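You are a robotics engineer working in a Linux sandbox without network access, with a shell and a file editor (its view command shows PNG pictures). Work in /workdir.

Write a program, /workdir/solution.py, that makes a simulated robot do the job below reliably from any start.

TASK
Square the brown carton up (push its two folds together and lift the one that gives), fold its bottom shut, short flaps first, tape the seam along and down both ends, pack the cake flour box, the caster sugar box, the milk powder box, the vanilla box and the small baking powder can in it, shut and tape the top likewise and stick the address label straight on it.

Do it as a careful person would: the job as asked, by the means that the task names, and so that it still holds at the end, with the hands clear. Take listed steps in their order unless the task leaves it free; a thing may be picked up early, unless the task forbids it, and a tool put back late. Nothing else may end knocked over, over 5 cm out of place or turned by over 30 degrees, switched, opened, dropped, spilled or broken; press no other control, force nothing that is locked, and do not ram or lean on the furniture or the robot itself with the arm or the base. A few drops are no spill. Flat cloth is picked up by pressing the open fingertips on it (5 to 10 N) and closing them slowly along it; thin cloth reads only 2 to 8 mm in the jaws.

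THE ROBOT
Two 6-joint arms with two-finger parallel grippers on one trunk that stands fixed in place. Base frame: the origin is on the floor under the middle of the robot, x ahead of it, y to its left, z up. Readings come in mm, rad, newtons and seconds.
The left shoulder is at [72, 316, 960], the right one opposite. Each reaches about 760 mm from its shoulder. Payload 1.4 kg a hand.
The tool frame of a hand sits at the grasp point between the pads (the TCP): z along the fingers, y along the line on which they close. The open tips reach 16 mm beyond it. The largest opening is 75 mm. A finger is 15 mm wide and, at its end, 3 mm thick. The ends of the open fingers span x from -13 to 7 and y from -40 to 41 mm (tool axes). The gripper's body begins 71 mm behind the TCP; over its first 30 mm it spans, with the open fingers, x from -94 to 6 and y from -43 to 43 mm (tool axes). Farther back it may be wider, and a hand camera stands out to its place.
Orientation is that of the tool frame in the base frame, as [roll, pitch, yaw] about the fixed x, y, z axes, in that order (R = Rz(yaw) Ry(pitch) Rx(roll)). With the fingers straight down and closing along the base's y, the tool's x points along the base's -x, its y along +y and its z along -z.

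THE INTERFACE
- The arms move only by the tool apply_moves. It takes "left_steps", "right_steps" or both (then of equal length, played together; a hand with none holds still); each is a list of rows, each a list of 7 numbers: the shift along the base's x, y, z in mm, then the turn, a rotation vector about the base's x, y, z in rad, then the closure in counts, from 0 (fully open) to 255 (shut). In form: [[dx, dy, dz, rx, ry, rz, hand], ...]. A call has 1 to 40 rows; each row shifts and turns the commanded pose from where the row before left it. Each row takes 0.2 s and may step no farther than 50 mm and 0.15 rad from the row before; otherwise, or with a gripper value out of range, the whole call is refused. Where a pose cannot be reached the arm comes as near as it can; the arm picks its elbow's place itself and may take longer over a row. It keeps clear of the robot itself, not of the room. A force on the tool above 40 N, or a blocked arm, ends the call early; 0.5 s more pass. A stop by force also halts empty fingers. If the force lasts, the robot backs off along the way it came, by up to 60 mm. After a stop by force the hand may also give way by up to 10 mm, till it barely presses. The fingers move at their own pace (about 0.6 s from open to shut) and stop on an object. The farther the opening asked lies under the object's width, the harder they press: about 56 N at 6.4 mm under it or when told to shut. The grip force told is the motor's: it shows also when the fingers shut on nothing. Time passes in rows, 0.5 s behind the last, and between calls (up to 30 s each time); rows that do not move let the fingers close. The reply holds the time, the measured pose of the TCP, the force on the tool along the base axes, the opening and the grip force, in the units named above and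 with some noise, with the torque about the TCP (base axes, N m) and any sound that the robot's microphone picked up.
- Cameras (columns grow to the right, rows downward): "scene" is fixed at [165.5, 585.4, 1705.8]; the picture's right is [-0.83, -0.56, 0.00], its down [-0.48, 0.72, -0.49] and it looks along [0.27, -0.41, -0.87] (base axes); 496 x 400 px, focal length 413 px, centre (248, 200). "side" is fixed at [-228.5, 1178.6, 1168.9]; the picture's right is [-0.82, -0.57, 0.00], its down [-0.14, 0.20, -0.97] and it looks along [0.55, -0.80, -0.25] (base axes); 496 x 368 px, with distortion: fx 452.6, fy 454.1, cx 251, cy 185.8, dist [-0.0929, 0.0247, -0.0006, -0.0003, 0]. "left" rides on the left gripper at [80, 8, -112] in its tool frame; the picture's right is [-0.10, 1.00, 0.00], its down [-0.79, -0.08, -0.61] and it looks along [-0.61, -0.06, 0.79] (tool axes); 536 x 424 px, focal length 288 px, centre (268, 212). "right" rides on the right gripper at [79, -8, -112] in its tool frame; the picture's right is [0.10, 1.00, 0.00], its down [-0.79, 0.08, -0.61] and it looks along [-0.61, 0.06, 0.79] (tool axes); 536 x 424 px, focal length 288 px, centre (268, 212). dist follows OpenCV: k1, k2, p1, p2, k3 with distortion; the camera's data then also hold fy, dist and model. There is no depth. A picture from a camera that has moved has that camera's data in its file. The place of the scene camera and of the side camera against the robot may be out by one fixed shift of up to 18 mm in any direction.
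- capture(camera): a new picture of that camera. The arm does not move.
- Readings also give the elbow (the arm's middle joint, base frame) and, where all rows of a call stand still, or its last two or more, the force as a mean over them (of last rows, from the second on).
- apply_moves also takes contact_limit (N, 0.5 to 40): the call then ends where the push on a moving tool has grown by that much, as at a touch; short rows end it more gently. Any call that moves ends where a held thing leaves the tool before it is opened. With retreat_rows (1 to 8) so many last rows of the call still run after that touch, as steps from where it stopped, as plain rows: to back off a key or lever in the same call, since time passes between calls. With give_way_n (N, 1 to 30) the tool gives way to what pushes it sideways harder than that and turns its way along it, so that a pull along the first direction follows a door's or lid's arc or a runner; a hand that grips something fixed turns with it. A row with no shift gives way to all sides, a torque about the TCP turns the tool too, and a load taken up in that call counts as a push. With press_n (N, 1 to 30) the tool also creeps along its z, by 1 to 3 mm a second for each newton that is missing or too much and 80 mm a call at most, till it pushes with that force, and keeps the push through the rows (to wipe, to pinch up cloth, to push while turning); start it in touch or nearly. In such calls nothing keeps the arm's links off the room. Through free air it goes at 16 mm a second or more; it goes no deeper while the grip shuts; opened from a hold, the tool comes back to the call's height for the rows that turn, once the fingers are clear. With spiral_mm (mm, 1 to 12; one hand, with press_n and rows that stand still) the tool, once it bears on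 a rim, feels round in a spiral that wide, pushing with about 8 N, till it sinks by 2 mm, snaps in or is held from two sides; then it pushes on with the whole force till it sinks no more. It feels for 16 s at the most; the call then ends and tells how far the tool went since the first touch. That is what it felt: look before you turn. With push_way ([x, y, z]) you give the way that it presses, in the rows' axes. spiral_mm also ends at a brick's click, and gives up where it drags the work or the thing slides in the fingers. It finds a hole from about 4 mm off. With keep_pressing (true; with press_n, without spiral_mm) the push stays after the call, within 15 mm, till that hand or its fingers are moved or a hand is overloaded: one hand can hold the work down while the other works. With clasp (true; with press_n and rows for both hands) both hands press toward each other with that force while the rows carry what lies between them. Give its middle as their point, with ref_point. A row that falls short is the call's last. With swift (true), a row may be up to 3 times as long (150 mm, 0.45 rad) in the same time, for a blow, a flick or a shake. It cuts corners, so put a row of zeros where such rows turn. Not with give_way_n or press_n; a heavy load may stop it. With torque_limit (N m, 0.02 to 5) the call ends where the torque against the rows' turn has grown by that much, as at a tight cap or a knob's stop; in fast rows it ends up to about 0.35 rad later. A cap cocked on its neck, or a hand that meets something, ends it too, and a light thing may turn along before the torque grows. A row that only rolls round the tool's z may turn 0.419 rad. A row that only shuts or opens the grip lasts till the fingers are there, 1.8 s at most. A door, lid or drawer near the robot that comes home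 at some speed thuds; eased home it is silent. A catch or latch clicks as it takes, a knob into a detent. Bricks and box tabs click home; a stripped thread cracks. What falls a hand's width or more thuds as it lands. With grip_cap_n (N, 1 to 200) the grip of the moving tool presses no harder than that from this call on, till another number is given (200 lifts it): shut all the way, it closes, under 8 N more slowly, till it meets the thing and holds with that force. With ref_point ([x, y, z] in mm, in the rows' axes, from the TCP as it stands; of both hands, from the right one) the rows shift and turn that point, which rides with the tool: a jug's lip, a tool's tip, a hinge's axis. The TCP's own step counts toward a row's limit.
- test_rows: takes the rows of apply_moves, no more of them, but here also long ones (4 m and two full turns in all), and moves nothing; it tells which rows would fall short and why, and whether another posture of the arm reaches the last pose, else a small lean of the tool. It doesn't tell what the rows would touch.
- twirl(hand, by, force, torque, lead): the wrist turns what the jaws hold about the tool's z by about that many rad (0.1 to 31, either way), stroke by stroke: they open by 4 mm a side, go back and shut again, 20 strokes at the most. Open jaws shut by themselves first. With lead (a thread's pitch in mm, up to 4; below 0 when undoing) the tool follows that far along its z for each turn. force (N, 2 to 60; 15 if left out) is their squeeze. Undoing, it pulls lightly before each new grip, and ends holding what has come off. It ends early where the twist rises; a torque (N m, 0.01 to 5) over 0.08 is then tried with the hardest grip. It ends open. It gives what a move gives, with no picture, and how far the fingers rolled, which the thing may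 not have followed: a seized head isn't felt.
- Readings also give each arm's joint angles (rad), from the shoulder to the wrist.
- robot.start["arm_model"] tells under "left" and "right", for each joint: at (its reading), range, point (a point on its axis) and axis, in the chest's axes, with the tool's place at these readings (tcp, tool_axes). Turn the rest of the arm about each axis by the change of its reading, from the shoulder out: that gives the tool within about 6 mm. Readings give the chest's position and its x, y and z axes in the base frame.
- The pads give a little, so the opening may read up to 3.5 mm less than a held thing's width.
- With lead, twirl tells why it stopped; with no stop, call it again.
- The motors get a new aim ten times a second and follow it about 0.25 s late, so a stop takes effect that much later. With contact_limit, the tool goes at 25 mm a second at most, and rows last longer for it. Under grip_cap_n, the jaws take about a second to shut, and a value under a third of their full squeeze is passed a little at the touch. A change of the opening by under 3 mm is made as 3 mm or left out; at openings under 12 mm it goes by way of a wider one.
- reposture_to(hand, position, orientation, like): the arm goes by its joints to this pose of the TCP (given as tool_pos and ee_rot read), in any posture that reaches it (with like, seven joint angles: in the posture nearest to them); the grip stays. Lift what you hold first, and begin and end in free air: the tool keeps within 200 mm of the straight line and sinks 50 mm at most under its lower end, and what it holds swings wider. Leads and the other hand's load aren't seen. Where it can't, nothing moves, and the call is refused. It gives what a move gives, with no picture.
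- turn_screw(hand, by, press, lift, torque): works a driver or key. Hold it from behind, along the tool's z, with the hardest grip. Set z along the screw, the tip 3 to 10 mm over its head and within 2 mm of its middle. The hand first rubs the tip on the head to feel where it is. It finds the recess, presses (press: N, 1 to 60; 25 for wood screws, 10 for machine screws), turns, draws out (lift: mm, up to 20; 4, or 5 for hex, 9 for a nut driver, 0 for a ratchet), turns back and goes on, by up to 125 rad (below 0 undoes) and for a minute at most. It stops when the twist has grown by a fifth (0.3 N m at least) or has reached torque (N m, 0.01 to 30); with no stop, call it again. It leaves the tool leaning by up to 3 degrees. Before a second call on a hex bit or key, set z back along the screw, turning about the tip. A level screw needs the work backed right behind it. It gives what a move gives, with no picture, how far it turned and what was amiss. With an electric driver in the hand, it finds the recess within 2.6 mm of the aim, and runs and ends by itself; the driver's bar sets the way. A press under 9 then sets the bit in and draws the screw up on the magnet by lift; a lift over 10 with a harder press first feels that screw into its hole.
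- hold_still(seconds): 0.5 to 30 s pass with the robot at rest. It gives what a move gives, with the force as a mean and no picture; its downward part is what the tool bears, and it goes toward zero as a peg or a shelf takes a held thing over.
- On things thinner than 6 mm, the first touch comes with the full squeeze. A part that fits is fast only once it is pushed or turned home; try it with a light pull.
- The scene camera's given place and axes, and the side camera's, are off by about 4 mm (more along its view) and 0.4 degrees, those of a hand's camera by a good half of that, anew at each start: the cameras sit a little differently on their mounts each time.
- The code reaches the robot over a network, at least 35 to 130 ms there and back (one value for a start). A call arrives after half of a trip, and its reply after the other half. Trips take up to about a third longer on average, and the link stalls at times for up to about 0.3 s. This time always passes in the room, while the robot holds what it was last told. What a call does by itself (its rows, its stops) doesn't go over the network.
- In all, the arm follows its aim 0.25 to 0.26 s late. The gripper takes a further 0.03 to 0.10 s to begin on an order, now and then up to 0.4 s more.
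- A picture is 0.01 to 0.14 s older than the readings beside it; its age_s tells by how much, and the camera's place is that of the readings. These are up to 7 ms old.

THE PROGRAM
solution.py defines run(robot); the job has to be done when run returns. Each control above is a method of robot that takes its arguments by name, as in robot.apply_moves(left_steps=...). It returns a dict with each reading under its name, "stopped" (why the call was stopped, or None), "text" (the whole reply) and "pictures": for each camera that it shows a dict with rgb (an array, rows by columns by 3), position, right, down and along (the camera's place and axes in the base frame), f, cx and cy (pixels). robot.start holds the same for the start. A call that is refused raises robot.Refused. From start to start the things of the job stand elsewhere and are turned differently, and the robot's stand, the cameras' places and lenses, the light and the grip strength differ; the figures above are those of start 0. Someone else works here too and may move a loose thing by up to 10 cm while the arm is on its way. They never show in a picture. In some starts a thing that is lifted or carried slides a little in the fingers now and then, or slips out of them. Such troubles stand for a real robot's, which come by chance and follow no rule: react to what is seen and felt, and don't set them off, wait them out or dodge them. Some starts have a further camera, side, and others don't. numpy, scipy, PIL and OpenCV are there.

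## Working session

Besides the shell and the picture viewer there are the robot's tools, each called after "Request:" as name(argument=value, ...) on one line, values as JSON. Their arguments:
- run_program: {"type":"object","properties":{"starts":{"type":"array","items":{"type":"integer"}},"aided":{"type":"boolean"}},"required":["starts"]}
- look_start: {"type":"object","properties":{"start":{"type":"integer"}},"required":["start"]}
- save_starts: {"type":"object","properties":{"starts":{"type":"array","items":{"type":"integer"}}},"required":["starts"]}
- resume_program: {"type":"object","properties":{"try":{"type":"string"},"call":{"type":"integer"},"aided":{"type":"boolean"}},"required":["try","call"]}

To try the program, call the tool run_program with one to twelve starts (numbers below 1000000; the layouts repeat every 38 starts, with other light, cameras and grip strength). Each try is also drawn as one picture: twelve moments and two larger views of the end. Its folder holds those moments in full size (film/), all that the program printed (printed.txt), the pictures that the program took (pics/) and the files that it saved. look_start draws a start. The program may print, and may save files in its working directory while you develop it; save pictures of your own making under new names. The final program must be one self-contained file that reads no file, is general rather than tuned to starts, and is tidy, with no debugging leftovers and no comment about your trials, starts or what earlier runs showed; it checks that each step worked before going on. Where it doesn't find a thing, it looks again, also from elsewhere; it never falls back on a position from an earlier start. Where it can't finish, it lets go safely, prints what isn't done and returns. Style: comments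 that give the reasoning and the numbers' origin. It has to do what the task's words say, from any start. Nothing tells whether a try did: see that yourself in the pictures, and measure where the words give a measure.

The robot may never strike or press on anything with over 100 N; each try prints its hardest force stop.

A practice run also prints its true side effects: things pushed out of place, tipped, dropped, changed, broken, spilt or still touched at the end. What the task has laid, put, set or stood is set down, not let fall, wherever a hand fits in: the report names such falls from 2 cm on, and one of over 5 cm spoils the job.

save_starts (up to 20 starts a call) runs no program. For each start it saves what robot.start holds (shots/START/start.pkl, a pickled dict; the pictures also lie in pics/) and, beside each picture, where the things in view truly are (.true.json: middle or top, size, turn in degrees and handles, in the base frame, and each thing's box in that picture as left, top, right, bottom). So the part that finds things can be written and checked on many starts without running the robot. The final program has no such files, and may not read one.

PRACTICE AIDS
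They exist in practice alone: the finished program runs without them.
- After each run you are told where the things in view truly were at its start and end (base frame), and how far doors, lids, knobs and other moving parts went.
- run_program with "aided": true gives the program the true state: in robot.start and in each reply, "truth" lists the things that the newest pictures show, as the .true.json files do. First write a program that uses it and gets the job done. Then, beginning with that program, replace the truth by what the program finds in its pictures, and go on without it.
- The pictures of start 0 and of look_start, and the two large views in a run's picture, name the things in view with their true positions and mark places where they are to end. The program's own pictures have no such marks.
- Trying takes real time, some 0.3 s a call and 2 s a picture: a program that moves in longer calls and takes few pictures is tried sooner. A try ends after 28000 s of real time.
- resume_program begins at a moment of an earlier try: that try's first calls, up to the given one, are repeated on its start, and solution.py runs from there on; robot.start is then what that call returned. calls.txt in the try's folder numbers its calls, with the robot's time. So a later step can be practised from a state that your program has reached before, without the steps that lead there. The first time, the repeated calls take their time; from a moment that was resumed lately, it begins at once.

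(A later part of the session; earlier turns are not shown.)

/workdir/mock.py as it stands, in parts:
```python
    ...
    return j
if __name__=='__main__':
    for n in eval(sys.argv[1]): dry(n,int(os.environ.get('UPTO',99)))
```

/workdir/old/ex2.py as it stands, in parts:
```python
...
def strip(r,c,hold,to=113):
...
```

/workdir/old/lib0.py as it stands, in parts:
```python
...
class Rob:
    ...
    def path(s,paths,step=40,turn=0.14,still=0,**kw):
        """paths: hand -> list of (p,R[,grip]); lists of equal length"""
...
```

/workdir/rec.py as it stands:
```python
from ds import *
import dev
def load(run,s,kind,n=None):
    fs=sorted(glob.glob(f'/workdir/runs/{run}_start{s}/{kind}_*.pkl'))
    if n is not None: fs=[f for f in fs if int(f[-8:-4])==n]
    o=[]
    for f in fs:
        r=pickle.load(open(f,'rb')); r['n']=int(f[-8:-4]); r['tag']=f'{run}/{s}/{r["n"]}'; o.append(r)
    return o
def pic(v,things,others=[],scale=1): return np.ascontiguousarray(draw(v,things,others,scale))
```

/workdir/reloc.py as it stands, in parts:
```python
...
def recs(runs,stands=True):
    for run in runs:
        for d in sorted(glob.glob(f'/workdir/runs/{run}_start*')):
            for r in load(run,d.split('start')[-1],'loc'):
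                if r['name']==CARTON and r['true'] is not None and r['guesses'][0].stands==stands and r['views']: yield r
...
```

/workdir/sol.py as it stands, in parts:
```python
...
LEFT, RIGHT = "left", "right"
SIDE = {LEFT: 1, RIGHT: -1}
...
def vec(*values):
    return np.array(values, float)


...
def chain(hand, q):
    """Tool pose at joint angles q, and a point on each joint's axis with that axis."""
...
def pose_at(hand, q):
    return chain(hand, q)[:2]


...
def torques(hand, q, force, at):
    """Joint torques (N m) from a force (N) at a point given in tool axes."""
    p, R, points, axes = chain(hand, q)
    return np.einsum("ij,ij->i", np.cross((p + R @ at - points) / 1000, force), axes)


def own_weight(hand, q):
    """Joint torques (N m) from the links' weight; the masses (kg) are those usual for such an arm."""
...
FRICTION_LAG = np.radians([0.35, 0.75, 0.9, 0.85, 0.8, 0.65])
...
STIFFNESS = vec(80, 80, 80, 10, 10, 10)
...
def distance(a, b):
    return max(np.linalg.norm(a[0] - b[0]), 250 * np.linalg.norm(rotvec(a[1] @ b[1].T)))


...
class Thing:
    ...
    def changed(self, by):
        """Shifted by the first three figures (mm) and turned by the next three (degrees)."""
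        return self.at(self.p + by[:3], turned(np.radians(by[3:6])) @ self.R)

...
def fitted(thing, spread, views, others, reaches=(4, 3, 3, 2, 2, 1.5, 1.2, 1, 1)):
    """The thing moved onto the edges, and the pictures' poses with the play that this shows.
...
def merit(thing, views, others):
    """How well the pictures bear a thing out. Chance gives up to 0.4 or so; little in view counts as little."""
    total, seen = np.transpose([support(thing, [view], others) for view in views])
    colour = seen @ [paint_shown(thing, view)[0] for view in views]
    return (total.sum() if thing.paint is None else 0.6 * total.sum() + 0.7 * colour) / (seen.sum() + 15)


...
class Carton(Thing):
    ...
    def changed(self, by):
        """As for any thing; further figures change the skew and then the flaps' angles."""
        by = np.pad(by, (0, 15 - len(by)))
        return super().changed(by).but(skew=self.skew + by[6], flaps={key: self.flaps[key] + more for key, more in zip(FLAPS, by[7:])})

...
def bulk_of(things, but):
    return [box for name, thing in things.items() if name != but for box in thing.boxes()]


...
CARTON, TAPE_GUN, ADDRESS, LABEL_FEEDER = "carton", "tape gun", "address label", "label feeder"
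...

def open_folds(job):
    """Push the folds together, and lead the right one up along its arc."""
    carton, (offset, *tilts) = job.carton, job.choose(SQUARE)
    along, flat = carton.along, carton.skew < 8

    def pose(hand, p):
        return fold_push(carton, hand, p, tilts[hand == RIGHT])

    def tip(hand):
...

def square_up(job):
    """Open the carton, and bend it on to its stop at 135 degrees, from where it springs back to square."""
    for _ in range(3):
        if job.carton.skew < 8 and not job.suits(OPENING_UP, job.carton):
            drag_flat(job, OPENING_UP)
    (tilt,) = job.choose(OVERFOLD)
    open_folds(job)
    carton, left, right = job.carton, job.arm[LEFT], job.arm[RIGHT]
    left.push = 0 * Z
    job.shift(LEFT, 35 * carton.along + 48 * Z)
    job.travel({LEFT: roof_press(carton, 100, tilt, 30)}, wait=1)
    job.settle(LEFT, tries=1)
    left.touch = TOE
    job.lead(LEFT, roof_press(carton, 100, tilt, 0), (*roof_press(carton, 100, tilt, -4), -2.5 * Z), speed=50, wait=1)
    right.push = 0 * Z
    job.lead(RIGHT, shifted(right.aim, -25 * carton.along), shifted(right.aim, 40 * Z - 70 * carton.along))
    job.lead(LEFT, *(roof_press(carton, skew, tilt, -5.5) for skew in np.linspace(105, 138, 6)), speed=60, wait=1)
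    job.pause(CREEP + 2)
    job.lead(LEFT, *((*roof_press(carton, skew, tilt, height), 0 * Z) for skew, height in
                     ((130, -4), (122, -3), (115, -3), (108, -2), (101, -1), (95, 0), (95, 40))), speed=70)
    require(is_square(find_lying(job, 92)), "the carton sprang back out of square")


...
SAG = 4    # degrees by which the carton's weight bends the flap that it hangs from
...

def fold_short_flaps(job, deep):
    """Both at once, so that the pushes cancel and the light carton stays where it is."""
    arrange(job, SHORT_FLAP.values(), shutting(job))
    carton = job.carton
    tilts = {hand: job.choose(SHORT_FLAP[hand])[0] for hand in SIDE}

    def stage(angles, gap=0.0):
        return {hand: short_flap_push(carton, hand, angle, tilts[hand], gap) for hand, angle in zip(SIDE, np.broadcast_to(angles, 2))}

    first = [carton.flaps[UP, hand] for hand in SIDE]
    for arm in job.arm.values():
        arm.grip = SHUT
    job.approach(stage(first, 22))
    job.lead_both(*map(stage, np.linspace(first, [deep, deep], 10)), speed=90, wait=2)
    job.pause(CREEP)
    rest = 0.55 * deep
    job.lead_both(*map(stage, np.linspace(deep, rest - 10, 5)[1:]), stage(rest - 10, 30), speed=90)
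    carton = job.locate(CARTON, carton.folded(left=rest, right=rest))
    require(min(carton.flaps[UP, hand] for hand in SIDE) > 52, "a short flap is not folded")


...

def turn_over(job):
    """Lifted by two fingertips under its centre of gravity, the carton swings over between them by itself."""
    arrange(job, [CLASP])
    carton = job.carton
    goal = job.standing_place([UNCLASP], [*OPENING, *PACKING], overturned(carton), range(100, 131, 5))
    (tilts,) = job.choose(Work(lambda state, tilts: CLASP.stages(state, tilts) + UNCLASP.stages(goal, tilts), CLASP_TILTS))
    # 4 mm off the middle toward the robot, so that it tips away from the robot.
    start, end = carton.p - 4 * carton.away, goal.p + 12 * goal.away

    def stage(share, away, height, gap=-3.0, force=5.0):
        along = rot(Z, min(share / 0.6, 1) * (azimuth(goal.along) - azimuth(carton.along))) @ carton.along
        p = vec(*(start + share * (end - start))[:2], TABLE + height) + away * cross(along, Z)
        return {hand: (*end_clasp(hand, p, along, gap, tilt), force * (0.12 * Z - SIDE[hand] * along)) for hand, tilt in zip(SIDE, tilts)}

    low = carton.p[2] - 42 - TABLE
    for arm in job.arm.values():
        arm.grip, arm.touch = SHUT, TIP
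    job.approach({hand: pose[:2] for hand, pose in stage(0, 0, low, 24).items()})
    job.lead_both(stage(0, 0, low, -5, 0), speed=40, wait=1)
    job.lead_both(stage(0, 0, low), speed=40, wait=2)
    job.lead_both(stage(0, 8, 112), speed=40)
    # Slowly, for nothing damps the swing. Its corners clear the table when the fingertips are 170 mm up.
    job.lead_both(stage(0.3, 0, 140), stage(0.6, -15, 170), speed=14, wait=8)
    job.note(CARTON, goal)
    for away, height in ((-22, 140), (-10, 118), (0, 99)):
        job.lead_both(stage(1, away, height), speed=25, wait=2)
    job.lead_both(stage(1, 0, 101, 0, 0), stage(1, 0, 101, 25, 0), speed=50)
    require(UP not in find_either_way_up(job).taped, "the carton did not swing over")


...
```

```bash
cd /workdir && cat > t1.py <<'E'
import pickle,glob,numpy as np,dev,sol
from dev import *
np.set_printoptions(precision=2)
A=[];B=[];N=[]
for s in (91,76,81,86,96,101,106,111):
    for l in pickle.load(open(f'runs/075_start{s}/lag.pkl','rb')):
        if l['stopped'] or len(l['rows'])<2 or np.abs(l['rows'][-1]-l['rows'][-2]).max()>1e-4: continue
        h,q=l['hand'],l['q']; tau=torques(h,q,l['force'],0*Z)+chain(h,q)[3]@l['twist']
        A.append(l['rows'][-1]-q); B.append(-tau); N.append((s,l['n'],h,q,l['rows'][-1]))
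A,B=np.array(A),np.array(B); print(len(A))
for j in range(6):
    k=np.polyfit(B[:,j],A[:,j],1); r=A[:,j]-np.polyval(k,B[:,j]); print(j,'K',1/k[0],'off',np.degrees(k[1]),'res',np.degrees(np.percentile(abs(r),[50,90,99])),'lag',np.degrees(np.percentile(abs(A[:,j]),[50,90,99])))
e=[distance(pose_at(h,q+b/STIFFNESS),pose_at(h,c)) for (s,n,h,q,c),b in zip(N,B)]; print(np.percentile(e,[50,90,99]))
for s,ns in ((91,(68,69,70)),(101,(456,457,458))):
  for l in pickle.load(open(f'runs/075_start{s}/lag.pkl','rb')):
    if l['n'] in ns and l['hand']==LEFT:
        h,q=l['hand'],l['q']; tau=torques(h,q,l['force'],0*Z)+chain(h,q)[3]@l['twist']
        print(s,l['n'],'mine',np.degrees(l['rows'][-1]),'est',np.degrees(q-tau/STIFFNESS))
E
OPENBLAS_NUM_THREADS=1 python3 - < t1.py
```

```text
1965
0 K 82.24242277142669 off 0.06960210131095994 res [0.26 0.66 1.15] lag [0.37 1.21 4.93]
1 K 88.76276626690016 off 0.10446099603608792 res [0.78 1.58 2.33] lag [0.93 2.34 5.92]
2 K 78.76419484054608 off 0.003987924658530628 res [0.37 0.95 1.87] lag [0.89 2.13 4.32]
3 K 57.28120090113918 off -0.05076650025681709 res [1.37 3.65 6.3 ] lag [1.   4.24 7.4 ]
4 K 12.046983371885556 off 0.11653554053527729 res [0.84 2.16 3.8 ] lag [ 0.73  3.74 13.17]
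5 K 11.913444330250469 off 0.15253821740945123 res [0.44 1.16 1.99] lag [0.6  1.57 8.72]
[17.15 39.5  62.1 ]
91 68 mine [-15.47  33.39 161.44 -53.73  43.06  14.26] est [-15.68  33.97 161.65 -51.82  43.4   13.79]
91 69 mine [-14.2   33.99 162.28 -52.16  36.87  15.68] est [-14.78  33.29 161.73 -53.72  38.86  15.06]
91 70 mine [-17.4   33.12 161.19 -56.29  48.69  12.56] est [-14.61  33.79 162.19 -52.06  39.72  15.11]
101 456 mine [ 32.3   33.12 117.43  -3.99  85.19 -39.04] est [ 32.45  32.59 118.02  -3.47  86.14 -39.4 ]
101 457 mine [ 32.3   33.12 117.43  -3.99  85.19 -39.04] est [ 32.88  29.28 117.28  -1.77  86.37 -39.46]
101 458 mine [ 32.37  30.65 117.21  -4.74  86.22 -40.04] est [ 32.84  30.71 118.65  -8.57  87.72 -38.87]
```

```bash
cd /workdir && sed -n 140,240p src/c_sight.py; cat > t1.py <<'E'
from rec import *
import sol
rng=np.random.default_rng(0); rows=[]
for s in (76,81,86,96,101,106,111):
    for r in load('075',s,'con'):
        if not r['views']: continue
        name=r['name']; th=r['things'][name]; oth=bulk_of(r['things'],name)
        ms=[]
        for k in range(3):
            a=rng.uniform(0,6.28); d=rng.uniform(25,90)
            g=th.changed(vec(d*np.cos(a),d*np.sin(a),0,0,0,rng.uniform(-10,10)))
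            ms.append(merit(*fitted(g,(2,2,2,0,0,1),r['views'],oth),oth))
        rows.append((name if name in(CARTON,TAPE_GUN) else 'good',r['where'].split(':')[0],r['merit'][-1] if r['merit'] else np.nan,ms))
import collections
G=collections.defaultdict(list)
for n,w,m,ms in rows: G[n,w].append((m,ms))
for k,v in G.items():
    m=np.array([x[0] for x in v]); ms=np.ravel([x[1] for x in v]); print(k,len(v),'true',np.round(np.nanpercentile(m,[0,10,50])*100),'moved',np.round(np.percentile(ms,[50,90,100])*100))
E
time OPENBLAS_NUM_THREADS=1 python3 - < t1.py
```

```text
    spots, total, count = Spots(thing, only=only), 0.0, 0
    for view in views:
        _, pixels, normals = spots.seen(view, others)
        if len(pixels):
            offset, strength = nearest_edges(view, pixels, normals, reach)
            total, count = total + strength @ np.exp(-0.5 * (offset / reach) ** 2), count + len(pixels)
    return total, count


def edge_equations(thing, free, views, others, reach):
    """Normal matrix and gradient of the edges' misfit, over the thing's free figures and the cameras' poses."""
    spots, count = Spots(thing), int(free.sum())
    slopes = np.stack([spots.on(thing.changed(0.1 * one)) - spots.points for one in np.eye(len(free))[free]], 2) / 0.1
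    matrix, gradient = np.zeros((count + 6 * len(views),) * 2), np.zeros(count + 6 * len(views))
    for i, view in enumerate(views):
        which, pixels, normals = spots.seen(view, others)
        if len(which):
            offset, strength = nearest_edges(view, pixels, normals, reach)
            by_point, by_camera = (np.einsum("nk,nki->ni", normals, s) for s in pixel_slopes(view, spots.points[which]))
            rows = np.hstack([np.einsum("ni,nij->nj", by_point, slopes[which]), by_camera])
            weight = strength / (1 + (offset / reach) ** 2) / reach ** 2
            mine = np.r_[:count, count + 6 * i:count + 6 * i + 6]
            matrix[np.ix_(mine, mine)] += rows.T * weight @ rows
            gradient[mine] -= rows.T @ (weight * offset)
    return matrix, gradient


def fitted(thing, spread, views, others, reaches=(4, 3, 3, 2, 2, 1.5, 1.2, 1, 1)):
    """The thing moved onto the edges, and the pictures' poses with the play that this shows.

    spread tells by how much each of the thing's figures may be off.
    """
    spread = np.asarray(spread, float)
    free, views = spread > 0, [copy(view) for view in views]
    stiffness = block_diag(np.diag(spread[free] ** -2), *(np.linalg.inv(view.doubt) for view in views))
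    moved, count = np.zeros(len(stiffness)), int(free.sum())
    for reach in reaches:
        matrix, gradient = edge_equations(thing, free, views, others, reach)
        step = -np.linalg.solve(matrix + stiffness, gradient + stiffness @ moved)
        moved += step
        thing = thing.changed(np.eye(len(free))[free].T @ step[:count])
        for view, own in zip(views, step[count:].reshape(-1, 6)):
            view.p, view.R = view.p + own[:3], turned(own[3:]) @ view.R
    return thing, views


# For a thing close to a hand, seen by its camera: what counts is its place relative to the hand.
ON_HAND, CLOSE_REACHES = np.diag(np.repeat([0.3, 0.001], 3) ** 2), (8, 6, 4, 3, 3, 2, 2, 1.5, 1.2, 1)


def paint_shown(thing, view, shifts=np.zeros((1, 3))):
    """For each shift, how far the picture has the thing's colour where it would then be (0 to 1)."""
    if thing.paint is None:
        return np.zeros(len(shifts))
    hue, saturation, points = thing.paint
    return view.coloured(view.project(thing.p + points @ thing.R.T + shifts[:, None]), hue, saturation).mean(1)


def likeliest(thing, views, shifts, turns, count):
    """The best few, with their scores, of all places that a thing takes by these shifts and turns (degrees) about the upright."""
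    scores = np.zeros((len(turns), len(shifts)))
    for k, turn in enumerate(turns):
        turned_thing = thing.changed(vec(0, 0, 0, 0, 0, turn))
        spots = Spots(turned_thing, 14.0)
        for view in views:
            which = spots.unhidden(view, [])
            points = spots.points[which] + shifts[:, None]
            middle = spots.points[which] + shifts.mean(0)
            along = view.project(middle + spots.along[which]) - view.project(middle)
            scores[k] += view.near_edges(view.project(points), np.arctan2(along[:, 1], along[:, 0])).sum(1)
            scores[k] += 0.6 * len(middle) * paint_shown(turned_thing, view, shifts)
    found = []
    for _ in range(count):
        k, j = np.unravel_index(scores.argmax(), scores.shape)
        found.append((scores[k, j], thing.changed(np.r_[shifts[j], 0, 0, turns[k]])))
        scores[np.ix_(np.abs(turns - turns[k]) < 7, np.linalg.norm(shifts - shifts[j], axis=1) < 14)] = -np.inf
    return found


def grid(ahead, across, step):
    """Level shifts of up to so many mm ahead or back, and to either side."""
    return np.array(list(product(*(step * np.arange(-int(far / step), int(far / step) + 1) for far in (ahead, across)), [0.0])))


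def merit(thing, views, others):
    """How well the pictures bear a thing out. Chance gives up to 0.4 or so; little in view counts as little."""
    total, seen = np.transpose([support(thing, [view], others) for view in views])
    colour = seen @ [paint_shown(thing, view)[0] for view in views]
    return (total.sum() if thing.paint is None else 0.6 * total.sum() + 0.7 * colour) / (seen.sum() + 15)


def found(thing, views, others, shifts, turns, count=3):
    """The best fit from among the likeliest places, and its merit."""
    guesses = [guess for variant in thing.variants() for guess in likeliest(variant, views, shifts, np.asarray(turns, float), count)]
    fits = [guess.matched(views, others) for _, guess in sorted(guesses, key=lambda pair: -pair[0])[:count]]
    best, corrected = max(fits, key=lambda fit: merit(*fit, others))
    best, corrected = best.refined(views, corrected, others)
    return best, merit(best, corrected, others)
('tape gun', 'record') 26 true [48. 56. 66.] moved [ 3. 24. 36.]
('carton', 'record') 106 true [27. 37. 49.] moved [14. 25. 51.]
('good', 'record') 16 true [28. 44. 69.] moved [ 4. 17. 44.]
real	0m47.032s
user	0m44.557s
sys	0m0.852s
```

```bash
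cd /workdir && grep -E " flatten:1[0-4]| flatten:[89] " runs/075_start{96,76,101,106,111}/moves.txt | sed 's/  */ /g; s/\[ /[/g; s/runs.075_start//; s/.moves.txt//' | cut -c1-120; grep -E "^(58[7-9]|59[0-9]|60[0-2]) " runs/075_start96/moves.txt | sed 's/  */ /g; s/\[ /[/g' | cut -c1-150; grep -h -E "crease:31|flatten:15" runs/075_start{76,101,106,111}/log.txt | cut -c1-120
```

```text
96:195 flatten:9 l[433 109 1005] e[-1 -1 1] r[-2 0 2] F[0 0 2] w0.0 r[332 -463 974] e[2 1 2] r[0 0 0] F[0 0 2] w0.0
96:199 flatten:10 l[432 112 973] e[-2 2 -3] r[1 1 -1] F[-1 1 2] w0.0
96:200 flatten:11 l[412 105 915] e[-11 0 -1] r[3 2 -2] F[-3 -2 20] w0.0
96:202 flatten:14 l[425 104 989] e[2 -1 -3] r[1 -1 -1] F[0 0 -1] w0.0
96:603 flatten:9 l[414 83 929] e[-7 2 -5] r[-3 -1 3] F[0 -1 3] w0.0 r[378 -480 1027] e[1 -1 1] r[0 -1 -1] F[3 -1 2] w0.0
96:607 flatten:10 l[416 86 903] e[-5 5 -3] r[1 1 0] F[0 -1 2] w0.0
96:608 flatten:11 l[431 80 878] e[15 -1 33] r[2 -9 2] F[-8 1 26] w0.0
96:610 flatten:14 l[417 81 918] e[1 0 -2] r[1 -1 0] F[0 0 -2] w0.0
96:632 flatten:9 l[427 113 937] e[-1 -5 3] r[-4 -1 2] F[-1 0 1] w0.0 r[339 -476 977] e[1 -5 1] r[-1 -1 0] F[2 -2 2] w0.0
96:636 flatten:10 l[427 121 903] e[-1 3 -3] r[1 1 -1] F[-1 0 3] w0.0
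96:637 flatten:11 l[414 119 843] e[-3 4 -2] r[4 -1 -1] F[-1 -1 16] w0.0
96:639 flatten:14 l[421 117 919] e[4 2 -1] r[2 -1 -1] F[0 1 -2] w0.0
76:171 flatten:9 l[473 29 1009] e[3 -3 2] r[-2 -1 0] F[-4 4 -1] w0.0 r[377 -477 1021] e[0 1 -4] r[1 1 0] F[3 -1 2] w0.0
76:175 flatten:10 l[469 33 978] e[-1 0 -1] r[0 0 0] F[3 -2 2] w0.0
76:176 flatten:11 l[452 28 920] e[-7 1 0] r[3 1 -1] F[-1 0 20] w0.0
76:178 flatten:14 l[458 23 984] e[0 -4 -10] r[1 0 0] F[0 0 -2] w0.0
101:175 flatten:9 l[430 97 1005] e[-2 0 1] r[-1 0 1] F[-1 0 2] w0.0 r[330 -464 970] e[0 -1 -2] r[0 0 0] F[3 -2 2] w0.0
101:179 flatten:10 l[430 99 974] e[-2 2 -2] r[1 1 0] F[0 -1 3] w0.0
101:180 flatten:11 l[411 92 918] e[-9 1 1] r[3 2 -2] F[-1 -2 21] w0.0
101:182 flatten:14 l[422 88 989] e[1 -3 -3] r[1 -1 -1] F[0 0 -2] w0.0
106:151 flatten:9 l[466 43 1007] e[3 -5 1] r[-2 -1 1] F[0 0 2] w0.0 r[377 -479 1023] e[0 -1 -3] r[0 0 -1] F[1 1 2] w0.0
106:155 flatten:10 l[461 51 975] e[-3 3 -4] r[1 1 0] F[0 0 2] w0.0
106:156 flatten:11 l[444 47 917] e[-9 3 -1] r[4 2 -1] F[-2 -2 19] w0.0
106:158 flatten:14 l[456 42 987] e[3 -2 -6] r[2 0 0] F[0 0 -2] w0.0
111:146 flatten:9 l[413 84 1006] e[2 -4 1] r[-2 -1 0] F[-1 -1 1] w0.0 r[331 -465 970] e[1 -1 -3] r[0 0 0] F[3 -1 2] w0.0
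111:150 flatten:10 l[408 90 976] e[-2 2 0] r[1 0 0] F[0 0 2] w0.0
111:151 flatten:11 l[389 83 918] e[-9 1 1] r[2 1 -1] F[-2 -2 21] w0.0
111:153 flatten:14 l[398 79 989] e[0 -3 -3] r[1 0 -1] F[0 0 -3] w0.0
587 crease:16 l[526 173 913] e[5 -3 10] r[0 -2 -1] F[-1 2 2] w32.1 r[377 -479 1032] e[0 -1 7] r[0 -1 -1] F[1 0 1] w0.0
591 crease:17 l[511 125 883] e[-12 -3 -12] r[0 3 -1] F[5 2 -1] w32.1
593 crease:22 l[480 129 881] e[-14 2 -12] r[0 7 2] F[5 -1 5] w2.7
594 crease:26 l[457 126 867] e[-13 2 -8] r[0 5 1] F[2 -1 7] w2.7
596 crease:28 l[471 128 878] e[-15 2 -11] r[0 4 1] F[-1 0 -3] w2.7
598 crease:30 l[472 176 891] e[-6 2 -6] r[0 2 1] F[-1 -1 -2] w29.7
599 crease:31 l[288 67 1019] e[-3 -6 -8] r[-3 0 0] F[1 1 -2] w29.7 r[370 -68 1066] e[1 3 0] r[2 1 -1] F[-3 -2 -2] w0.0
#154 crease:31 carton (480,-21,866) az117 sk87 89,93,41,-7 m0.59/2v 1s d(2,2,-0) r(0,1,0.4) sk-0 1,1,1,-4
#170 crease:31 carton (484,-22,865) az118 sk88 88,92,41,28 m0.58/2v 2s d(1,2,-1) r(0,1,0.6) sk-0 0,-1,0,-1
#182 flatten:15 carton (489,-22,865) az117 sk87 90,92,45,48 m0.61/2v 1s d(2,3,-2) r(-0,1,0.5) sk-0 1,-0,-2,-0
#158 crease:31 carton (443,44,864) az118 sk87 89,93,42,-8 m0.55/2v 1s d(2,1,-2) r(-0,0,0.0) sk-0 1,1,2,-4
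#174 crease:31 carton (446,42,863) az118 sk88 86,90,41,29 m0.52/2v 2s d(2,1,-3) r(-1,1,0.2) sk0 -2,-2,1,-0
#186 flatten:15 carton (453,43,863) az117 sk88 89,91,46,47 m0.53/2v 1s d(2,0,-3) r(-1,1,-0.2) sk0 0,-1,-1,0
#134 crease:31 carton (463,-8,865) az110 sk89 90,94,41,-1 m0.58/2v 1s d(2,-0,-1) r(0,0,0.2) sk0 3,1,-0,-1
#150 crease:31 carton (473,-7,864) az111 sk89 86,92,38,28 m0.55/2v 2s d(2,1,-2) r(-0,1,0.4) sk-0 -1,-0,-2,-2
#162 flatten:15 carton (482,-9,864) az110 sk89 88,91,45,47 m0.56/2v 1s d(2,-2,-2) r(-0,2,0.5) sk1 0,-1,-2,-0 low[np.floa
#129 crease:31 carton (419,32,864) az117 sk88 89,91,42,-5 m0.55/2v 1s d(4,1,-2) r(-0,1,0.4) sk-0 0,1,2,-3
#145 crease:31 carton (423,33,863) az117 sk88 88,89,42,29 m0.52/2v 2s d(5,2,-3) r(-0,1,0.1) sk0 -0,-1,2,-1
#157 flatten:15 carton (431,35,863) az117 sk88 89,88,47,47 m0.53/2v 1s d(4,1,-3) r(-0,1,0.2) sk0 0,-2,-0,0
```

```bash
cd /workdir && cat > t1.py <<'E'
import pickle,glob,numpy as np,dev,sol,collections
from dev import *
np.set_printoptions(precision=2)
C=collections.Counter()
for s in (76,96,101,106):
    L=pickle.load(open(f'runs/075_start{s}/lag.pkl','rb'))
    for h in SIDE:
        S=[l for l in L if l['hand']==h]; D=[]
        for a,l in zip(S,S[1:]):
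            if l['stopped'] or np.abs(l['push']).max()>0 or np.abs(a['push']).max()>0 or l['load'][0]>0: continue
            if np.linalg.norm(l['force'])>6: continue
            cmd=np.vstack([a['rows'][-1:],l['rows']]); q=l['q']; moved=q-a['q']
            # direction of the last 2 degrees of commanded motion
            d=np.zeros(6)
            for j in range(6):
                far=np.flatnonzero(np.abs(cmd[:,j]-cmd[-1,j])>np.radians(4))
                if len(far):
                    seg=np.diff(cmd[far[-1]:,j]); sg=np.sign(seg.sum())
                    if (seg*sg).min()>-np.radians(.1): d[j]=sg
            still=len(cmd)>2 and np.abs(cmd[-1]-cmd[-2]).max()<1e-4
            D.append((np.degrees(cmd[-1]-q),d,own_weight(h,q),still,np.degrees(cmd[-1]-cmd[-2]),np.degrees(q)))
        lag,d,g,still,v,q=map(np.array,zip(*D))
        o=[]
        for j in range(6):
            m=(d[:,j]!=0)
            A=np.column_stack([d[m,j],g[m,j],np.ones(m.sum()),v[m,j],d[m,j]*np.abs(g[m,j])]); k=np.linalg.lstsq(A.T@A+np.diag([0,.05,0,0,.05]),A.T@lag[m,j],rcond=None)[0]; r=lag[m,j]-A@k
            o.append('j%d n%d %s sd%.2f(%.2f)'%(j+1,m.sum(),k,r.std(),np.sqrt(np.mean((lag[m,j]-d[m,j]*np.degrees(FRICTION_LAG[j]))**2))))
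        print(s,h); print('\n'.join('   '+x for x in o[1:5]))
E
OPENBLAS_NUM_THREADS=1 python3 - < t1.py
```

```text
76 left
   j2 n91 [ 0.4  -0.01 -0.08 -0.01  0.1 ] sd0.28(0.42)
   j3 n83 [ 0.28  0.01 -0.29  0.04  0.14] sd0.33(0.43)
   j4 n101 [ 0.77 -0.01  0.06  0.27  0.29] sd0.45(0.76)
   j5 n70 [ 0.74 -0.65 -0.04  0.21  0.64] sd0.34(0.64)
76 right
   j2 n58 [ 0.73 -0.06 -0.16 -0.01  0.06] sd0.35(0.84)
   j3 n68 [-0.3  -0.42  2.24 -0.13  0.31] sd0.52(0.62)
   j4 n72 [ 0.71  0.22 -0.15  0.24  0.16] sd0.35(0.60)
   j5 n43 [ 0.8  -1.12  0.23  0.27 -0.27] sd0.46(0.76)
96 left
   j2 n113 [ 0.12 -0.03  0.14 -0.11  0.13] sd0.49(0.57)
   j3 n104 [-0.47 -0.43  1.98 -0.01  0.29] sd0.59(0.69)
   j4 n132 [ 0.73  0.43 -0.34  0.02  1.06] sd0.91(1.16)
   j5 n105 [ 0.8  -0.48  0.29  0.23  0.1 ] sd0.42(0.70)
96 right
   j2 n96 [ 0.27 -0.03  0.16  0.04  0.08] sd0.30(0.36)
   j3 n96 [-0.55 -0.29  1.03 -0.03  0.29] sd0.36(0.58)
   j4 n106 [0.75 0.09 0.14 0.22 0.39] sd0.36(0.68)
   j5 n63 [ 0.8  -1.88  0.11  0.28 -1.05] sd0.40(0.59)
101 left
   j2 n63 [ 0.36  0.03 -0.15  0.02  0.1 ] sd0.25(0.42)
   j3 n68 [-0.01  0.1  -0.89  0.11  0.16] sd0.38(0.60)
   j4 n80 [0.75 0.1  0.08 0.23 0.46] sd0.48(0.92)
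   j5 n63 [ 0.95 -0.63 -0.12  0.19 -0.32] sd0.34(0.66)
101 right
   j2 n50 [ 0.28  0.04 -0.07  0.03  0.09] sd0.27(0.43)
   j3 n56 [-0.1   0.01 -0.49  0.    0.23] sd0.33(0.54)
   j4 n63 [0.88 0.04 0.08 0.25 0.13] sd0.29(0.66)
   j5 n33 [ 0.98 -1.75  0.17  0.13 -1.01] sd0.44(0.58)
106 left
   j2 n36 [ 0.49  0.02 -0.21 -0.01  0.08] sd0.28(0.42)
   j3 n36 [ 0.21  0.06 -0.41 -0.1   0.15] sd0.34(0.38)
   j4 n41 [ 0.83 -0.07  0.08  0.27  0.3 ] sd0.65(1.09)
   j5 n34 [ 0.82 -1.29 -0.17  0.24 -0.67] sd0.31(0.61)
106 right
   j2 n43 [ 0.32  0.02 -0.16  0.03  0.1 ] sd0.29(0.47)
   j3 n44 [-2.28 -0.68  3.26  0.03  0.62] sd0.38(0.44)
   j4 n46 [ 0.7   0.01 -0.05  0.3   0.4 ] sd0.46(0.78)
   j5 n33 [ 0.73 -2.1   0.14  0.32 -1.8 ] sd0.48(0.65)
```

```bash
cd /workdir && cat > lagfit.py <<'E'
import pickle,glob,numpy as np,dev,sol,collections,os
from dev import *
np.set_printoptions(precision=2)
def data(run):
    f=f'v/lag{run}.pkl'
    if os.path.exists(f): return pickle.load(open(f,'rb'))
    out={}
    for d in sorted(glob.glob(f'runs/{run}_start*')):
        L=pickle.load(open(d+'/lag.pkl','rb'))
        for h in SIDE:
            S=[l for l in L if l['hand']==h]; D=[]
            for a,l in zip(S,S[1:]):
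                if l['stopped'] or np.abs(l['push']).max()>0 or np.abs(a['push']).max()>0: continue
                w=l['where'].split(':')[0]
                if np.linalg.norm(l['force']+l['load'][0]*Z)>6 or w in('open_folds','go','square_up','fold_short_flaps','drag_flat','turn_over','act','flatten') and l['where'] not in('flatten:9',): continue
                rows=np.vstack([a['rows'][-1:],l['rows']]); q=l['q']
                pad=np.vstack([np.repeat(rows[:1],41-len(rows),0),rows])
                D.append((pad,a['q'],q,own_weight(h,q),torques(h,q,-l['load'][0]*Z,l['load'][1]),l['aim'],np.abs(rows[-1]-rows[-2]).max()<1e-4,l['n']))
            out[d[-3:].strip('t'),h]=[np.array(x) for x in zip(*D)]
    pickle.dump(out,open(f,'wb')); return out
def predict(D,j,x):
    rows,q0,q,g,ld,aim,still,n=D
    f=np.radians(x[0]+x[1]*np.abs(g[:,j]+ld[:,j])); c=np.radians(x[2]+x[3]*g[:,j])+x[4]*ld[:,j]/STIFFNESS[j]
    p=q0[:,j]
    for r in rows[:,:,j].T: p=np.clip(p,r+c-f,r+c+f)
    return np.degrees(p-q[:,j]-np.radians(0)-x[5]*(rows[:,-1,j]-rows[:,-2,j]))
if __name__=='__main__':
  A=data('075')
  for j in range(6):
    x0=vec(np.degrees(FRICTION_LAG[j]),0,0,0,1,0)
    res=lambda x,ks:np.concatenate([predict(A[k],j,x)[A[k][6]] for k in ks])
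    x=least_squares(lambda x:np.r_[res(x,A),.3*(x-x0)],x0,loss='soft_l1',f_scale=.4).x
    r0,r=res(x0,A),res(x,A); per=[];rs=[]
    for k in A:
        if A[k][6].sum()<60: continue
        y=least_squares(lambda y:np.r_[res(x*[y[0],y[0],1,1,1,1]+[0,0,y[1],0,0,0],[k]),.5*(y-[1,0])],[1,0],loss='soft_l1',f_scale=.4).x; per.append(y); rs.append(res(x*[y[0],y[0],1,1,1,1]+[0,0,y[1],0,0,0],[k]))
    p=lambda r:np.percentile(abs(r),[50,90,99])
    print('j',j+1,len(r),x[:5],'old',p(r0),'new',p(r),'own',p(np.concatenate(rs)),'\n     scale',np.array(per)[:,0])
E
OPENBLAS_NUM_THREADS=1 python3 lagfit.py
```

```text
j 1 1272 [ 0.56  0.   -0.07  0.    1.  ] old [0.09 0.39 0.97] new [0.08 0.34 0.7 ] own [0.06 0.26 0.65] 
     scale [0.69 0.6  0.75 0.84 0.89 0.92 1.14 1.02]
j 2 1272 [ 0.57  0.08 -0.05  0.03  1.06] old [0.21 0.73 1.4 ] new [0.11 0.49 0.99] own [0.1  0.42 0.78] 
     scale [1.15 0.92 0.91 0.92 1.01 0.94 1.28 0.87]
j 3 1272 [ 0.5   0.12 -0.25  0.09  1.09] old [0.24 0.78 1.4 ] new [0.2  0.65 1.31] own [0.19 0.58 1.2 ] 
     scale [0.82 0.9  0.87 0.93 1.   1.07 1.08 0.98]
j 4 1272 [ 0.78  0.32  0.11 -0.1   0.96] old [0.23 0.76 1.82] new [0.22 0.7  1.65] own [0.22 0.71 1.83] 
     scale [0.99 0.93 1.   0.89 0.92 0.91 1.24 1.02]
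j 5 1272 [ 0.63  0.69 -0.01  0.31  1.09] old [0.13 0.46 1.59] new [0.11 0.41 1.52] own [0.1  0.38 1.55] 
     scale [1.2  1.11 0.89 0.81 1.   1.01 0.93 0.95]
j 6 1272 [ 0.67 -0.26  0.02 -0.28  1.34] old [0.13 0.51 1.22] new [0.13 0.5  1.22] own [0.11 0.38 0.92] 
     scale [0.86 0.99 0.99 0.95 0.93 0.95 1.28 0.82]
```

```bash
cd /workdir && cat > t1.py <<'E'
from lagfit import *
FA=vec(.56,.57,.5,.78,.63,.67); FB=vec(0,.08,.12,.32,.69,0); C0=vec(-.07,-.05,-.25,.11,0,0); C1=vec(0,.03,.09,-.1,.31,0)
E=collections.defaultdict(list); W=[]
for d in sorted(glob.glob('runs/075_start*')):
    L=pickle.load(open(d+'/lag.pkl','rb'))
    for h in SIDE:
        S=[l for l in L if l['hand']==h]
        for a,l in zip(S,S[1:]):
            w=l['where'].split(':')[0]
            if l['stopped'] or np.abs(l['push']).max()>0 or np.abs(a['push']).max()>0: continue
            if np.linalg.norm(l['force']+l['load'][0]*Z)>7 or w in('open_folds','go','square_up','fold_short_flaps','drag_flat','turn_over','act','flatten','pack','run_strip'): continue
            rows=np.vstack([a['rows'][-1:],l['rows']])
            if np.abs(rows[-1]-rows[-2]).max()>1e-4 or np.abs((rows[-1]-rows[0])*JOINT_LEVER).max()<20: continue
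            q,aim=l['q'],l['aim']; g=own_weight(h,q); ld=torques(h,q,-l['load'][0]*Z,l['load'][1])
            moved=np.abs(rows-rows[-1]).max(0)>np.radians(2.5)
            f=np.radians(FA+FB*abs(g+ld)); c=np.radians(C0+C1*g)
            def err(dq): return np.linalg.norm(pose_at(h,q+dq*moved)[0]-pose_at(h,aim)[0])
            new=l['way']*(f-FRICTION_LAG)-c
            E['actual'].append(err(0)); E['nobias'].append(err(-l['bias'])); E['half'].append(err(-l['bias']/2)); E['new'].append(err(new-l['bias'])); E['new,nooffset'].append(err(new+c-l['bias']))
            W.append((E['actual'][-1],E['new'][-1],d[-3:],l['n'],l['where'],np.degrees(q-aim),np.degrees(l['bias']),l['way']))
for k,v in E.items(): print(k,len(v),np.percentile(v,[50,75,90,97,100]))
np.set_printoptions(precision=1)
for w in sorted(W,key=lambda w:-w[0])[:10]: print('%.0f %.0f'%w[:2],*w[2:])
E
OPENBLAS_NUM_THREADS=1 python3 - < t1.py | sed 's/  */ /g; s/\[ /[/g'
```

```text
actual 312 [2.44 4.15 7.23 11.06 18.2 ]
nobias 312 [2.77 4.05 6.73 11.07 16.42]
half 312 [2.4 3.83 6.68 10.29 16.14]
new 312 [2.52 4.13 6.75 10.38 19.62]
new,nooffset 312 [3.35 6.17 8.7 12.9 18.36]
18 4 t96 591 crease:17 [0.5 0.8 1.4 1.2 -0.2 -0.1] [0.9 -0.7 2.8 -3.4 0.2 3.4] [1. -1. 1. -1. 1. 1.]
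16 15 t96 791 relax:2 [-0.8 0. 0.4 1.4 1. -2.5] [-0.2 -0.7 -0.5 1.3 -0.7 0. ] [1. -1. -0.6 0.8 -1. 1. ]
15 2 t76 196 take_gun:6 [0.1 1.6 0.2 0.1 -0. -0.1] [0.1 0.1 0.2 -0.3 -0.3 -0.3] [0.8 -1. -1. 1. 1. 0.8]
14 2 106 190 take_gun:6 [0.1 1.4 0.2 0.2 -0.1 0.1] [-0. 0.6 -0.5 0.1 -0. -0.2] [1. -1. -1. 1. -0.8 0.8]
13 3 t76 388 take_gun:6 [0.1 1.1 0.7 -0.1 -0.1 0.1] [0. -0.7 1.2 -0.4 -0.1 -0.3] [1. -1. -1. 1. -0.8 0.8]
13 10 101 104 handle:9 [-0.1 -0.3 0.1 -2.4 -0.1 -1.1] [-0.4 -0.5 -0.1 -0.5 -0.5 -0.8] [-1. 0.6 -1. 1. -1. -1. ]
12 2 t76 254 take_gun:6 [-0.1 1. 0.5 0.1 0.2 0.1] [-0. -0.5 0.5 -0. 0.1 -0.2] [-0.8 -1. -1. 1. 0.8 0.8]
12 2 t96 682 put_gun_down:1 [-0.6 -1.1 -0.6 3.4 -2. 0.3] [-0.6 -0.6 -0.4 2.6 -1.7 0.1] [-1. 1. -1. 1. -1. -1.]
11 2 t76 309 take_gun:6 [0.1 1.1 0.1 0.4 -0.3 0.2] [-0.1 -0.7 1. -0.6 -0.1 -0.1] [1. -1. -1. 1. -0.8 0.8]
11 2 106 249 take_gun:6 [0.1 0.6 0.9 0.1 -0.1 -0.1] [0.1 -0.1 0.1 0.1 0.3 -0.2] [0.8 -1. -1. 1. -0.8 0.8]
```

```bash
cd /workdir && cat > t1.py <<'E'
from lagfit import *
np.set_printoptions(precision=1)
L=pickle.load(open('runs/075_start96/lag.pkl','rb'))
for l in L:
    if l['hand']==LEFT and 564<=l['n']<=594: print(l['n'],l['where'],'q',np.degrees(l['q']),'err',np.degrees(l['q']-l['aim']),'lag',np.degrees(l['rows'][-1]-l['q'])[1:4],'bias',np.degrees(l['bias'])[1:4],l['way'][1:4],np.round(l['force']))
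E
OPENBLAS_NUM_THREADS=1 python3 - < t1.py | sed 's/  */ /g; s/\[ /[/g'
```

```text
564 crease:11 q [-29.7 1.2 100. 54.3 85.2 -22.5] err [0.6 -0.2 0.2 -2. 0.6 1.5] lag [0.4 1.2 -0.8] bias [-0.5 0.5 -2. ] [1. 1. -1.] [0. -0. 2.]
569 crease:16 q [5. -0.8 149.9 -13.2 21.3 -58.1] err [-0. -0.5 0.1 1.9 1.2 0.2] lag [-0.8 1.2 -4.8] bias [-0.5 0.5 -2. ] [-1. 1. -1.] [2. 0. 0.]
570 crease:16 q [5. -0.6 149.8 -14.8 19.1 -59.8] err [-0. -0.3 -0. 0.3 -1.1 -1.4] lag [0.6 -0.3 -4.6] bias [-0.3 0.4 -3.4] [0.8 -0.8 -1. ] [-3. 0. 0.]
571 crease:16 q [5.1 -0.5 149.7 -15.2 19.1 -59.3] err [0. -0.2 -0.1 -0.1 -1.1 -1. ] lag [0.8 -0.2 -4.2] bias [-0. 0.4 -3.4] [0.8 -0.8 -1. ] [-3. 1. -0.]
573 crease:17 q [15.3 6. 152.3 -41.7 27. -40. ] err [0. -0.5 0.2 -0.8 -1.1 0.6] lag [1.3 0.9 -3.5] bias [-0. 0.4 -3.4] [1. 0.8 -1. ] [1. 1. 3.]
574 crease:18 q [15.3 6.2 152.6 -42.8 26.9 -39. ] err [0.1 -0.3 0.5 -1.9 -1.2 1.6] lag [1. 0.6 -2.3] bias [-0. 0.4 -3.4] [1. 0.8 -1. ] [-0. 1. 3.]
575 crease:22 q [10. 22.5 126.4 -8.2 15.4 -28.1] err [-0.2 -0.2 0.2 -0.9 -1.3 -0.7] lag [2.1 0.2 -0. ] bias [-0. 0.4 -3.4] [1. -1. 1.] [-5. 0. 6.]
578 crease:26 q [8.1 47.3 96.9 33.7 6.9 -28.1] err [-0. 0.6 -1.3 2.1 -0.5 -2.4] lag [1.4 1.3 -5.6] bias [-0. 0.4 -3.4] [1. -1. 1.] [-3. -2. 6.]
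580 crease:28 q [9.4 28.7 118.4 1.5 12.8 -25.4] err [-0. 0.3 -0.7 0.1 -1.1 -0.4] lag [-1.1 2. -4.4] bias [-0. 0.4 -3.4] [-1. 1. -1.] [3. 2. 1.]
581 crease:29 q [9.8 28.8 118.6 1.9 13.4 -26.3] err [0.3 0.4 -0.5 0.5 -0.6 -1.3] lag [-1.2 1.8 -4.8] bias [-0. 0.4 -3.4] [-1. 1. -1.] [3. 1. -1.]
582 crease:30 q [1.7 35.3 102.9 50. 12.8 -66.1] err [0.1 0.8 -1.1 -0.8 -0.2 0. ] lag [-0.1 0.6 -1.7] bias [-0. 0.4 -3.4] [1. -1. 1.] [-4. -2. 1.]
583 crease:31 q [50.4 -2.1 95.1 55.4 100.4 20.4] err [0.1 -1.1 0.1 -3.6 -2.1 -0.1] lag [0.3 -0.6 -0.7] bias [-0. 0.4 -3.4] [-1. -1. -1.] [1. -2. 2.]
584 crease:31 q [50.6 -2.1 95.1 55.4 102.2 22.2] err [0.3 -1.1 0.1 -3.5 -0.3 1.6] lag [0.3 -0.6 -0.8] bias [-0. 0.4 -3.4] [-1. -1. -1.] [2. -2. 2.]
587 crease:16 q [-0.6 52.1 64.2 67.2 12.9 -92.9] err [0.4 0.4 -3.1 2.9 0. -2.7] lag [0.3 2.6 -5.5] bias [-0. 0.4 -3.4] [1. -1. 1.] [-1. 2. 2.]
588 crease:16 q [-0.9 52.3 66. 66.6 13.1 -91. ] err [0.1 0.6 -1.3 2.4 0.2 -0.8] lag [-1.4 3.7 -6.5] bias [-0.2 1.6 -3.4] [-0.8 0.8 -0.8] [3. 1. 1.]
589 crease:16 q [-0.9 52.2 67.9 65.4 13.1 -89.9] err [0.1 0.5 0.6 1.1 0.2 0.2] lag [-1.8 3. -5.2] bias [-0.7 2.8 -3.4] [-0.8 0.8 -0.8] [4. 2. -0.]
591 crease:17 q [5.3 45.2 85.4 25.7 13.5 -59.6] err [0.5 0.8 1.4 1.2 -0.2 -0.1] lag [-2.3 2.3 -5.5] bias [-0.7 2.8 -3.4] [-1. 1. -1.] [5. 2. -1.]
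592 crease:18 q [5.3 44.9 86. 23.5 14.2 -58.5] err [0.5 0.5 2. -1. 0.5 1. ] lag [-2. 1.8 -3.3] bias [-0.7 2.8 -3.4] [-1. 1. -1.] [6. 2. -0.]
593 crease:22 q [5.9 30.1 118.8 -19.5 18.8 -60.3] err [-0. -0.6 2.3 0.9 1.4 4.1] lag [0.7 2.5 -1.8] bias [-0.7 2.8 -3.4] [-1. 1. -1.] [5. -1. 5.]
594 crease:26 q [7.4 33.1 138.7 -63.7 22.1 -72.3] err [0.2 -1.3 2.9 0.8 1.3 2.4] lag [2.8 1.8 -0.4] bias [-0.7 2.8 -3.4] [1. 1. -1.] [2. -1. 7.]
```

```bash
cd /workdir && cat > t1.py <<'E'
from lagfit import *
D=[]
for d in sorted(glob.glob('runs/075_start*')):
    L=pickle.load(open(d+'/lag.pkl','rb'))
    for h in SIDE:
        S=[l for l in L if l['hand']==h]
        for a,l in zip(S,S[1:]):
            w=l['where'].split(':')[0]
            if l['stopped'] or np.abs(l['push']).max()>0 or np.abs(a['push']).max()>0: continue
            if np.linalg.norm(l['force']+l['load'][0]*Z)>7 or w in('open_folds','go','square_up','fold_short_flaps','drag_flat','turn_over','act','flatten','relax'): continue
            rows=np.vstack([a['rows'][-1:],l['rows']])
            if np.abs(rows[-1]-rows[-2]).max()>1e-4 or np.abs((rows[-1]-rows[0])*JOINT_LEVER).max()<20 or abs(np.sin(l['q'][4]))<.45: continue
            q=l['q']; g=own_weight(h,q); ld=torques(h,q,-l['load'][0]*Z,l['load'][1])
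            D.append((np.degrees(rows[-1]-q+ld/STIFFNESS),l['way'],g,ld,np.abs(l['q']-a['q'])>np.radians(1.5),q,SIDE[h]))
lag,way,g,ld,mv,q,side=map(np.array,zip(*D)); print(len(lag))
P=np.zeros_like(lag);P2=P.copy()
for j in range(6):
    m=mv[:,j]&(abs(way[:,j])>.99); t=g[:,j]+ld[:,j]
    A=np.column_stack([way[:,j],way[:,j]*abs(t),np.ones(len(t)),g[:,j],ld[:,j]])
    k=least_squares(lambda k:np.r_[(A@k-lag[:,j])[m],.3*k[1:]],np.zeros(5),loss='soft_l1',f_scale=.3).x; P[:,j]=A@k
    k2=least_squares(lambda k:np.r_[(A[:,:2]@k-lag[:,j])[m],.3*k[1:]],np.zeros(2),loss='soft_l1',f_scale=.3).x; P2[:,j]=A[:,:2]@k2
    p=lambda r:np.percentile(abs(r[m]),[50,90])
    print(j+1,m.sum(),k,p(lag[:,j]-P[:,j]),k2,p(lag[:,j]-P2[:,j]),'old',p(lag[:,j]-way[:,j]*np.degrees(FRICTION_LAG[j])),'tau',np.percentile(t,[5,50,95]))
for nm,Q in (('old',way*np.degrees(FRICTION_LAG)),('2',P2),('5',P)):
    e=[np.linalg.norm(pose_at(LEFT if s>0 else RIGHT,a+np.radians(r)*m)[0]-pose_at(LEFT if s>0 else RIGHT,a)[0]) for a,r,m,s in zip(q,lag-Q,mv&(abs(way)>.99),side)]
    print(nm,np.percentile(e,[50,75,90,97,100]))
E
OPENBLAS_NUM_THREADS=1 python3 - < t1.py | sed 's/  */ /g; s/\[ /[/g'
```

```text
391
1 228 [0.39 0. -0.02 0. 0. ] [0.11 0.31] [0.39 0. ] [0.11 0.32] old [0.11 0.33] tau [0. 0. 0.]
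2 331 [0.52 0.07 0.1 -0.03 -0.09] [0.21 0.62] [0.54 0.05] [0.23 0.68] old [0.24 0.77] tau [2.78 7.57 11.8 ]
3 373 [0.31 0.13 -0.41 0.04 -0.05] [0.23 0.74] [0.42 0.09] [0.3 0.81] old [0.3 0.82] tau [3.88 5.19 7.02]
4 388 [0.74 0.33 -0.15 0.11 0.13] [0.27 0.81] [0.79 0.27] [0.28 0.88] old [0.3 0.96] tau [-0.08 0.55 2.48]
5 232 [0.65 0.6 -0.04 -0.28 -1.25] [0.16 0.48] [0.63 0.85] [0.16 0.52] old [0.23 0.56] tau [-0.41 -0.01 0.29]
6 206 [0.74 0.48 -0.08 0.25 -1.3 ] [0.15 0.47] [0.71 1.32] [0.17 0.47] old [0.18 0.53] tau [-0.03 0. 0.03]
old [2.62 4.22 7.58 11.54 15.39]
2 [2.7 4.52 7.03 9.51 14.36]
5 [1.68 2.9 4.69 7.47 14.35]
```

```bash
cd /workdir && cat >> t1.py <<'E'
FA=vec(.39,.52,.31,.74,.65,.74); FB=vec(0,.07,.13,.33,.6,.5); SAG=vec(0,-.13,-.2,-.1,0,0)
for nm,Q in (('simple',way*(FA+FB*abs(g+ld))+SAG),):
    e=[np.linalg.norm(pose_at(LEFT if s>0 else RIGHT,a+np.radians(r)*m)[0]-pose_at(LEFT if s>0 else RIGHT,a)[0]) for a,r,m,s in zip(q,lag-Q,mv&(abs(way)>.99),side)]
    print(nm,np.percentile(e,[50,75,90,97,100]))
E
OPENBLAS_NUM_THREADS=1 python3 - < t1.py | tail -1; cat ed.py; cat mall.sh; grep -n "FRICTION_LAG\|\.bias" src/*.py mock.py 2>/dev/null | cut -c1-140
```

```text
simple [ 1.99  3.39  5.56  8.95 13.55]
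def sub(f,a,b):
    f='/workdir/src/'+f+'.py'; s=open(f).read(); assert s.count(a)==1,(f,s.count(a),a); open(f,'w').write(s.replace(a,b))
def cut(f,a,b,new):
    """replace from the start of a up to the start of b (None: end)"""
    f='/workdir/src/'+f+'.py'; s=open(f).read(); assert s.count(a)==1,(f,s.count(a),a); i=s.index(a); j=len(s) if b is None else s.index(b,i+1); open(f,'w').write(s[:i]+new+s[j:])
cd /workdir; export OPENBLAS_NUM_THREADS=1; python3 build.py; rm -f v/m0.txt v/m1.txt
python3 mock.py "list(${1:-range(38)})[::2]" > v/m0.txt 2>&1 &
python3 mock.py "list(${1:-range(38)})[1::2]" > v/m1.txt 2>&1; wait; cat v/m0.txt v/m1.txt | sort -n
src/b_robot.py:5:FRICTION_LAG = np.radians([0.35, 0.75, 0.9, 0.85, 0.8, 0.65])
src/b_robot.py:26:        self.bias = np.zeros(6)      # lag that friction and load don't explain, learnt while moving
src/b_robot.py:71:        return q + self.bias + self.way * FRICTION_LAG - self.load_torque(q) / STIFFNESS
src/b_robot.py:212:                arm.bias = np.clip(arm.bias + np.where(onward, 0.9 * error, 0.4 * error * off), -0.06, 0.06)
```

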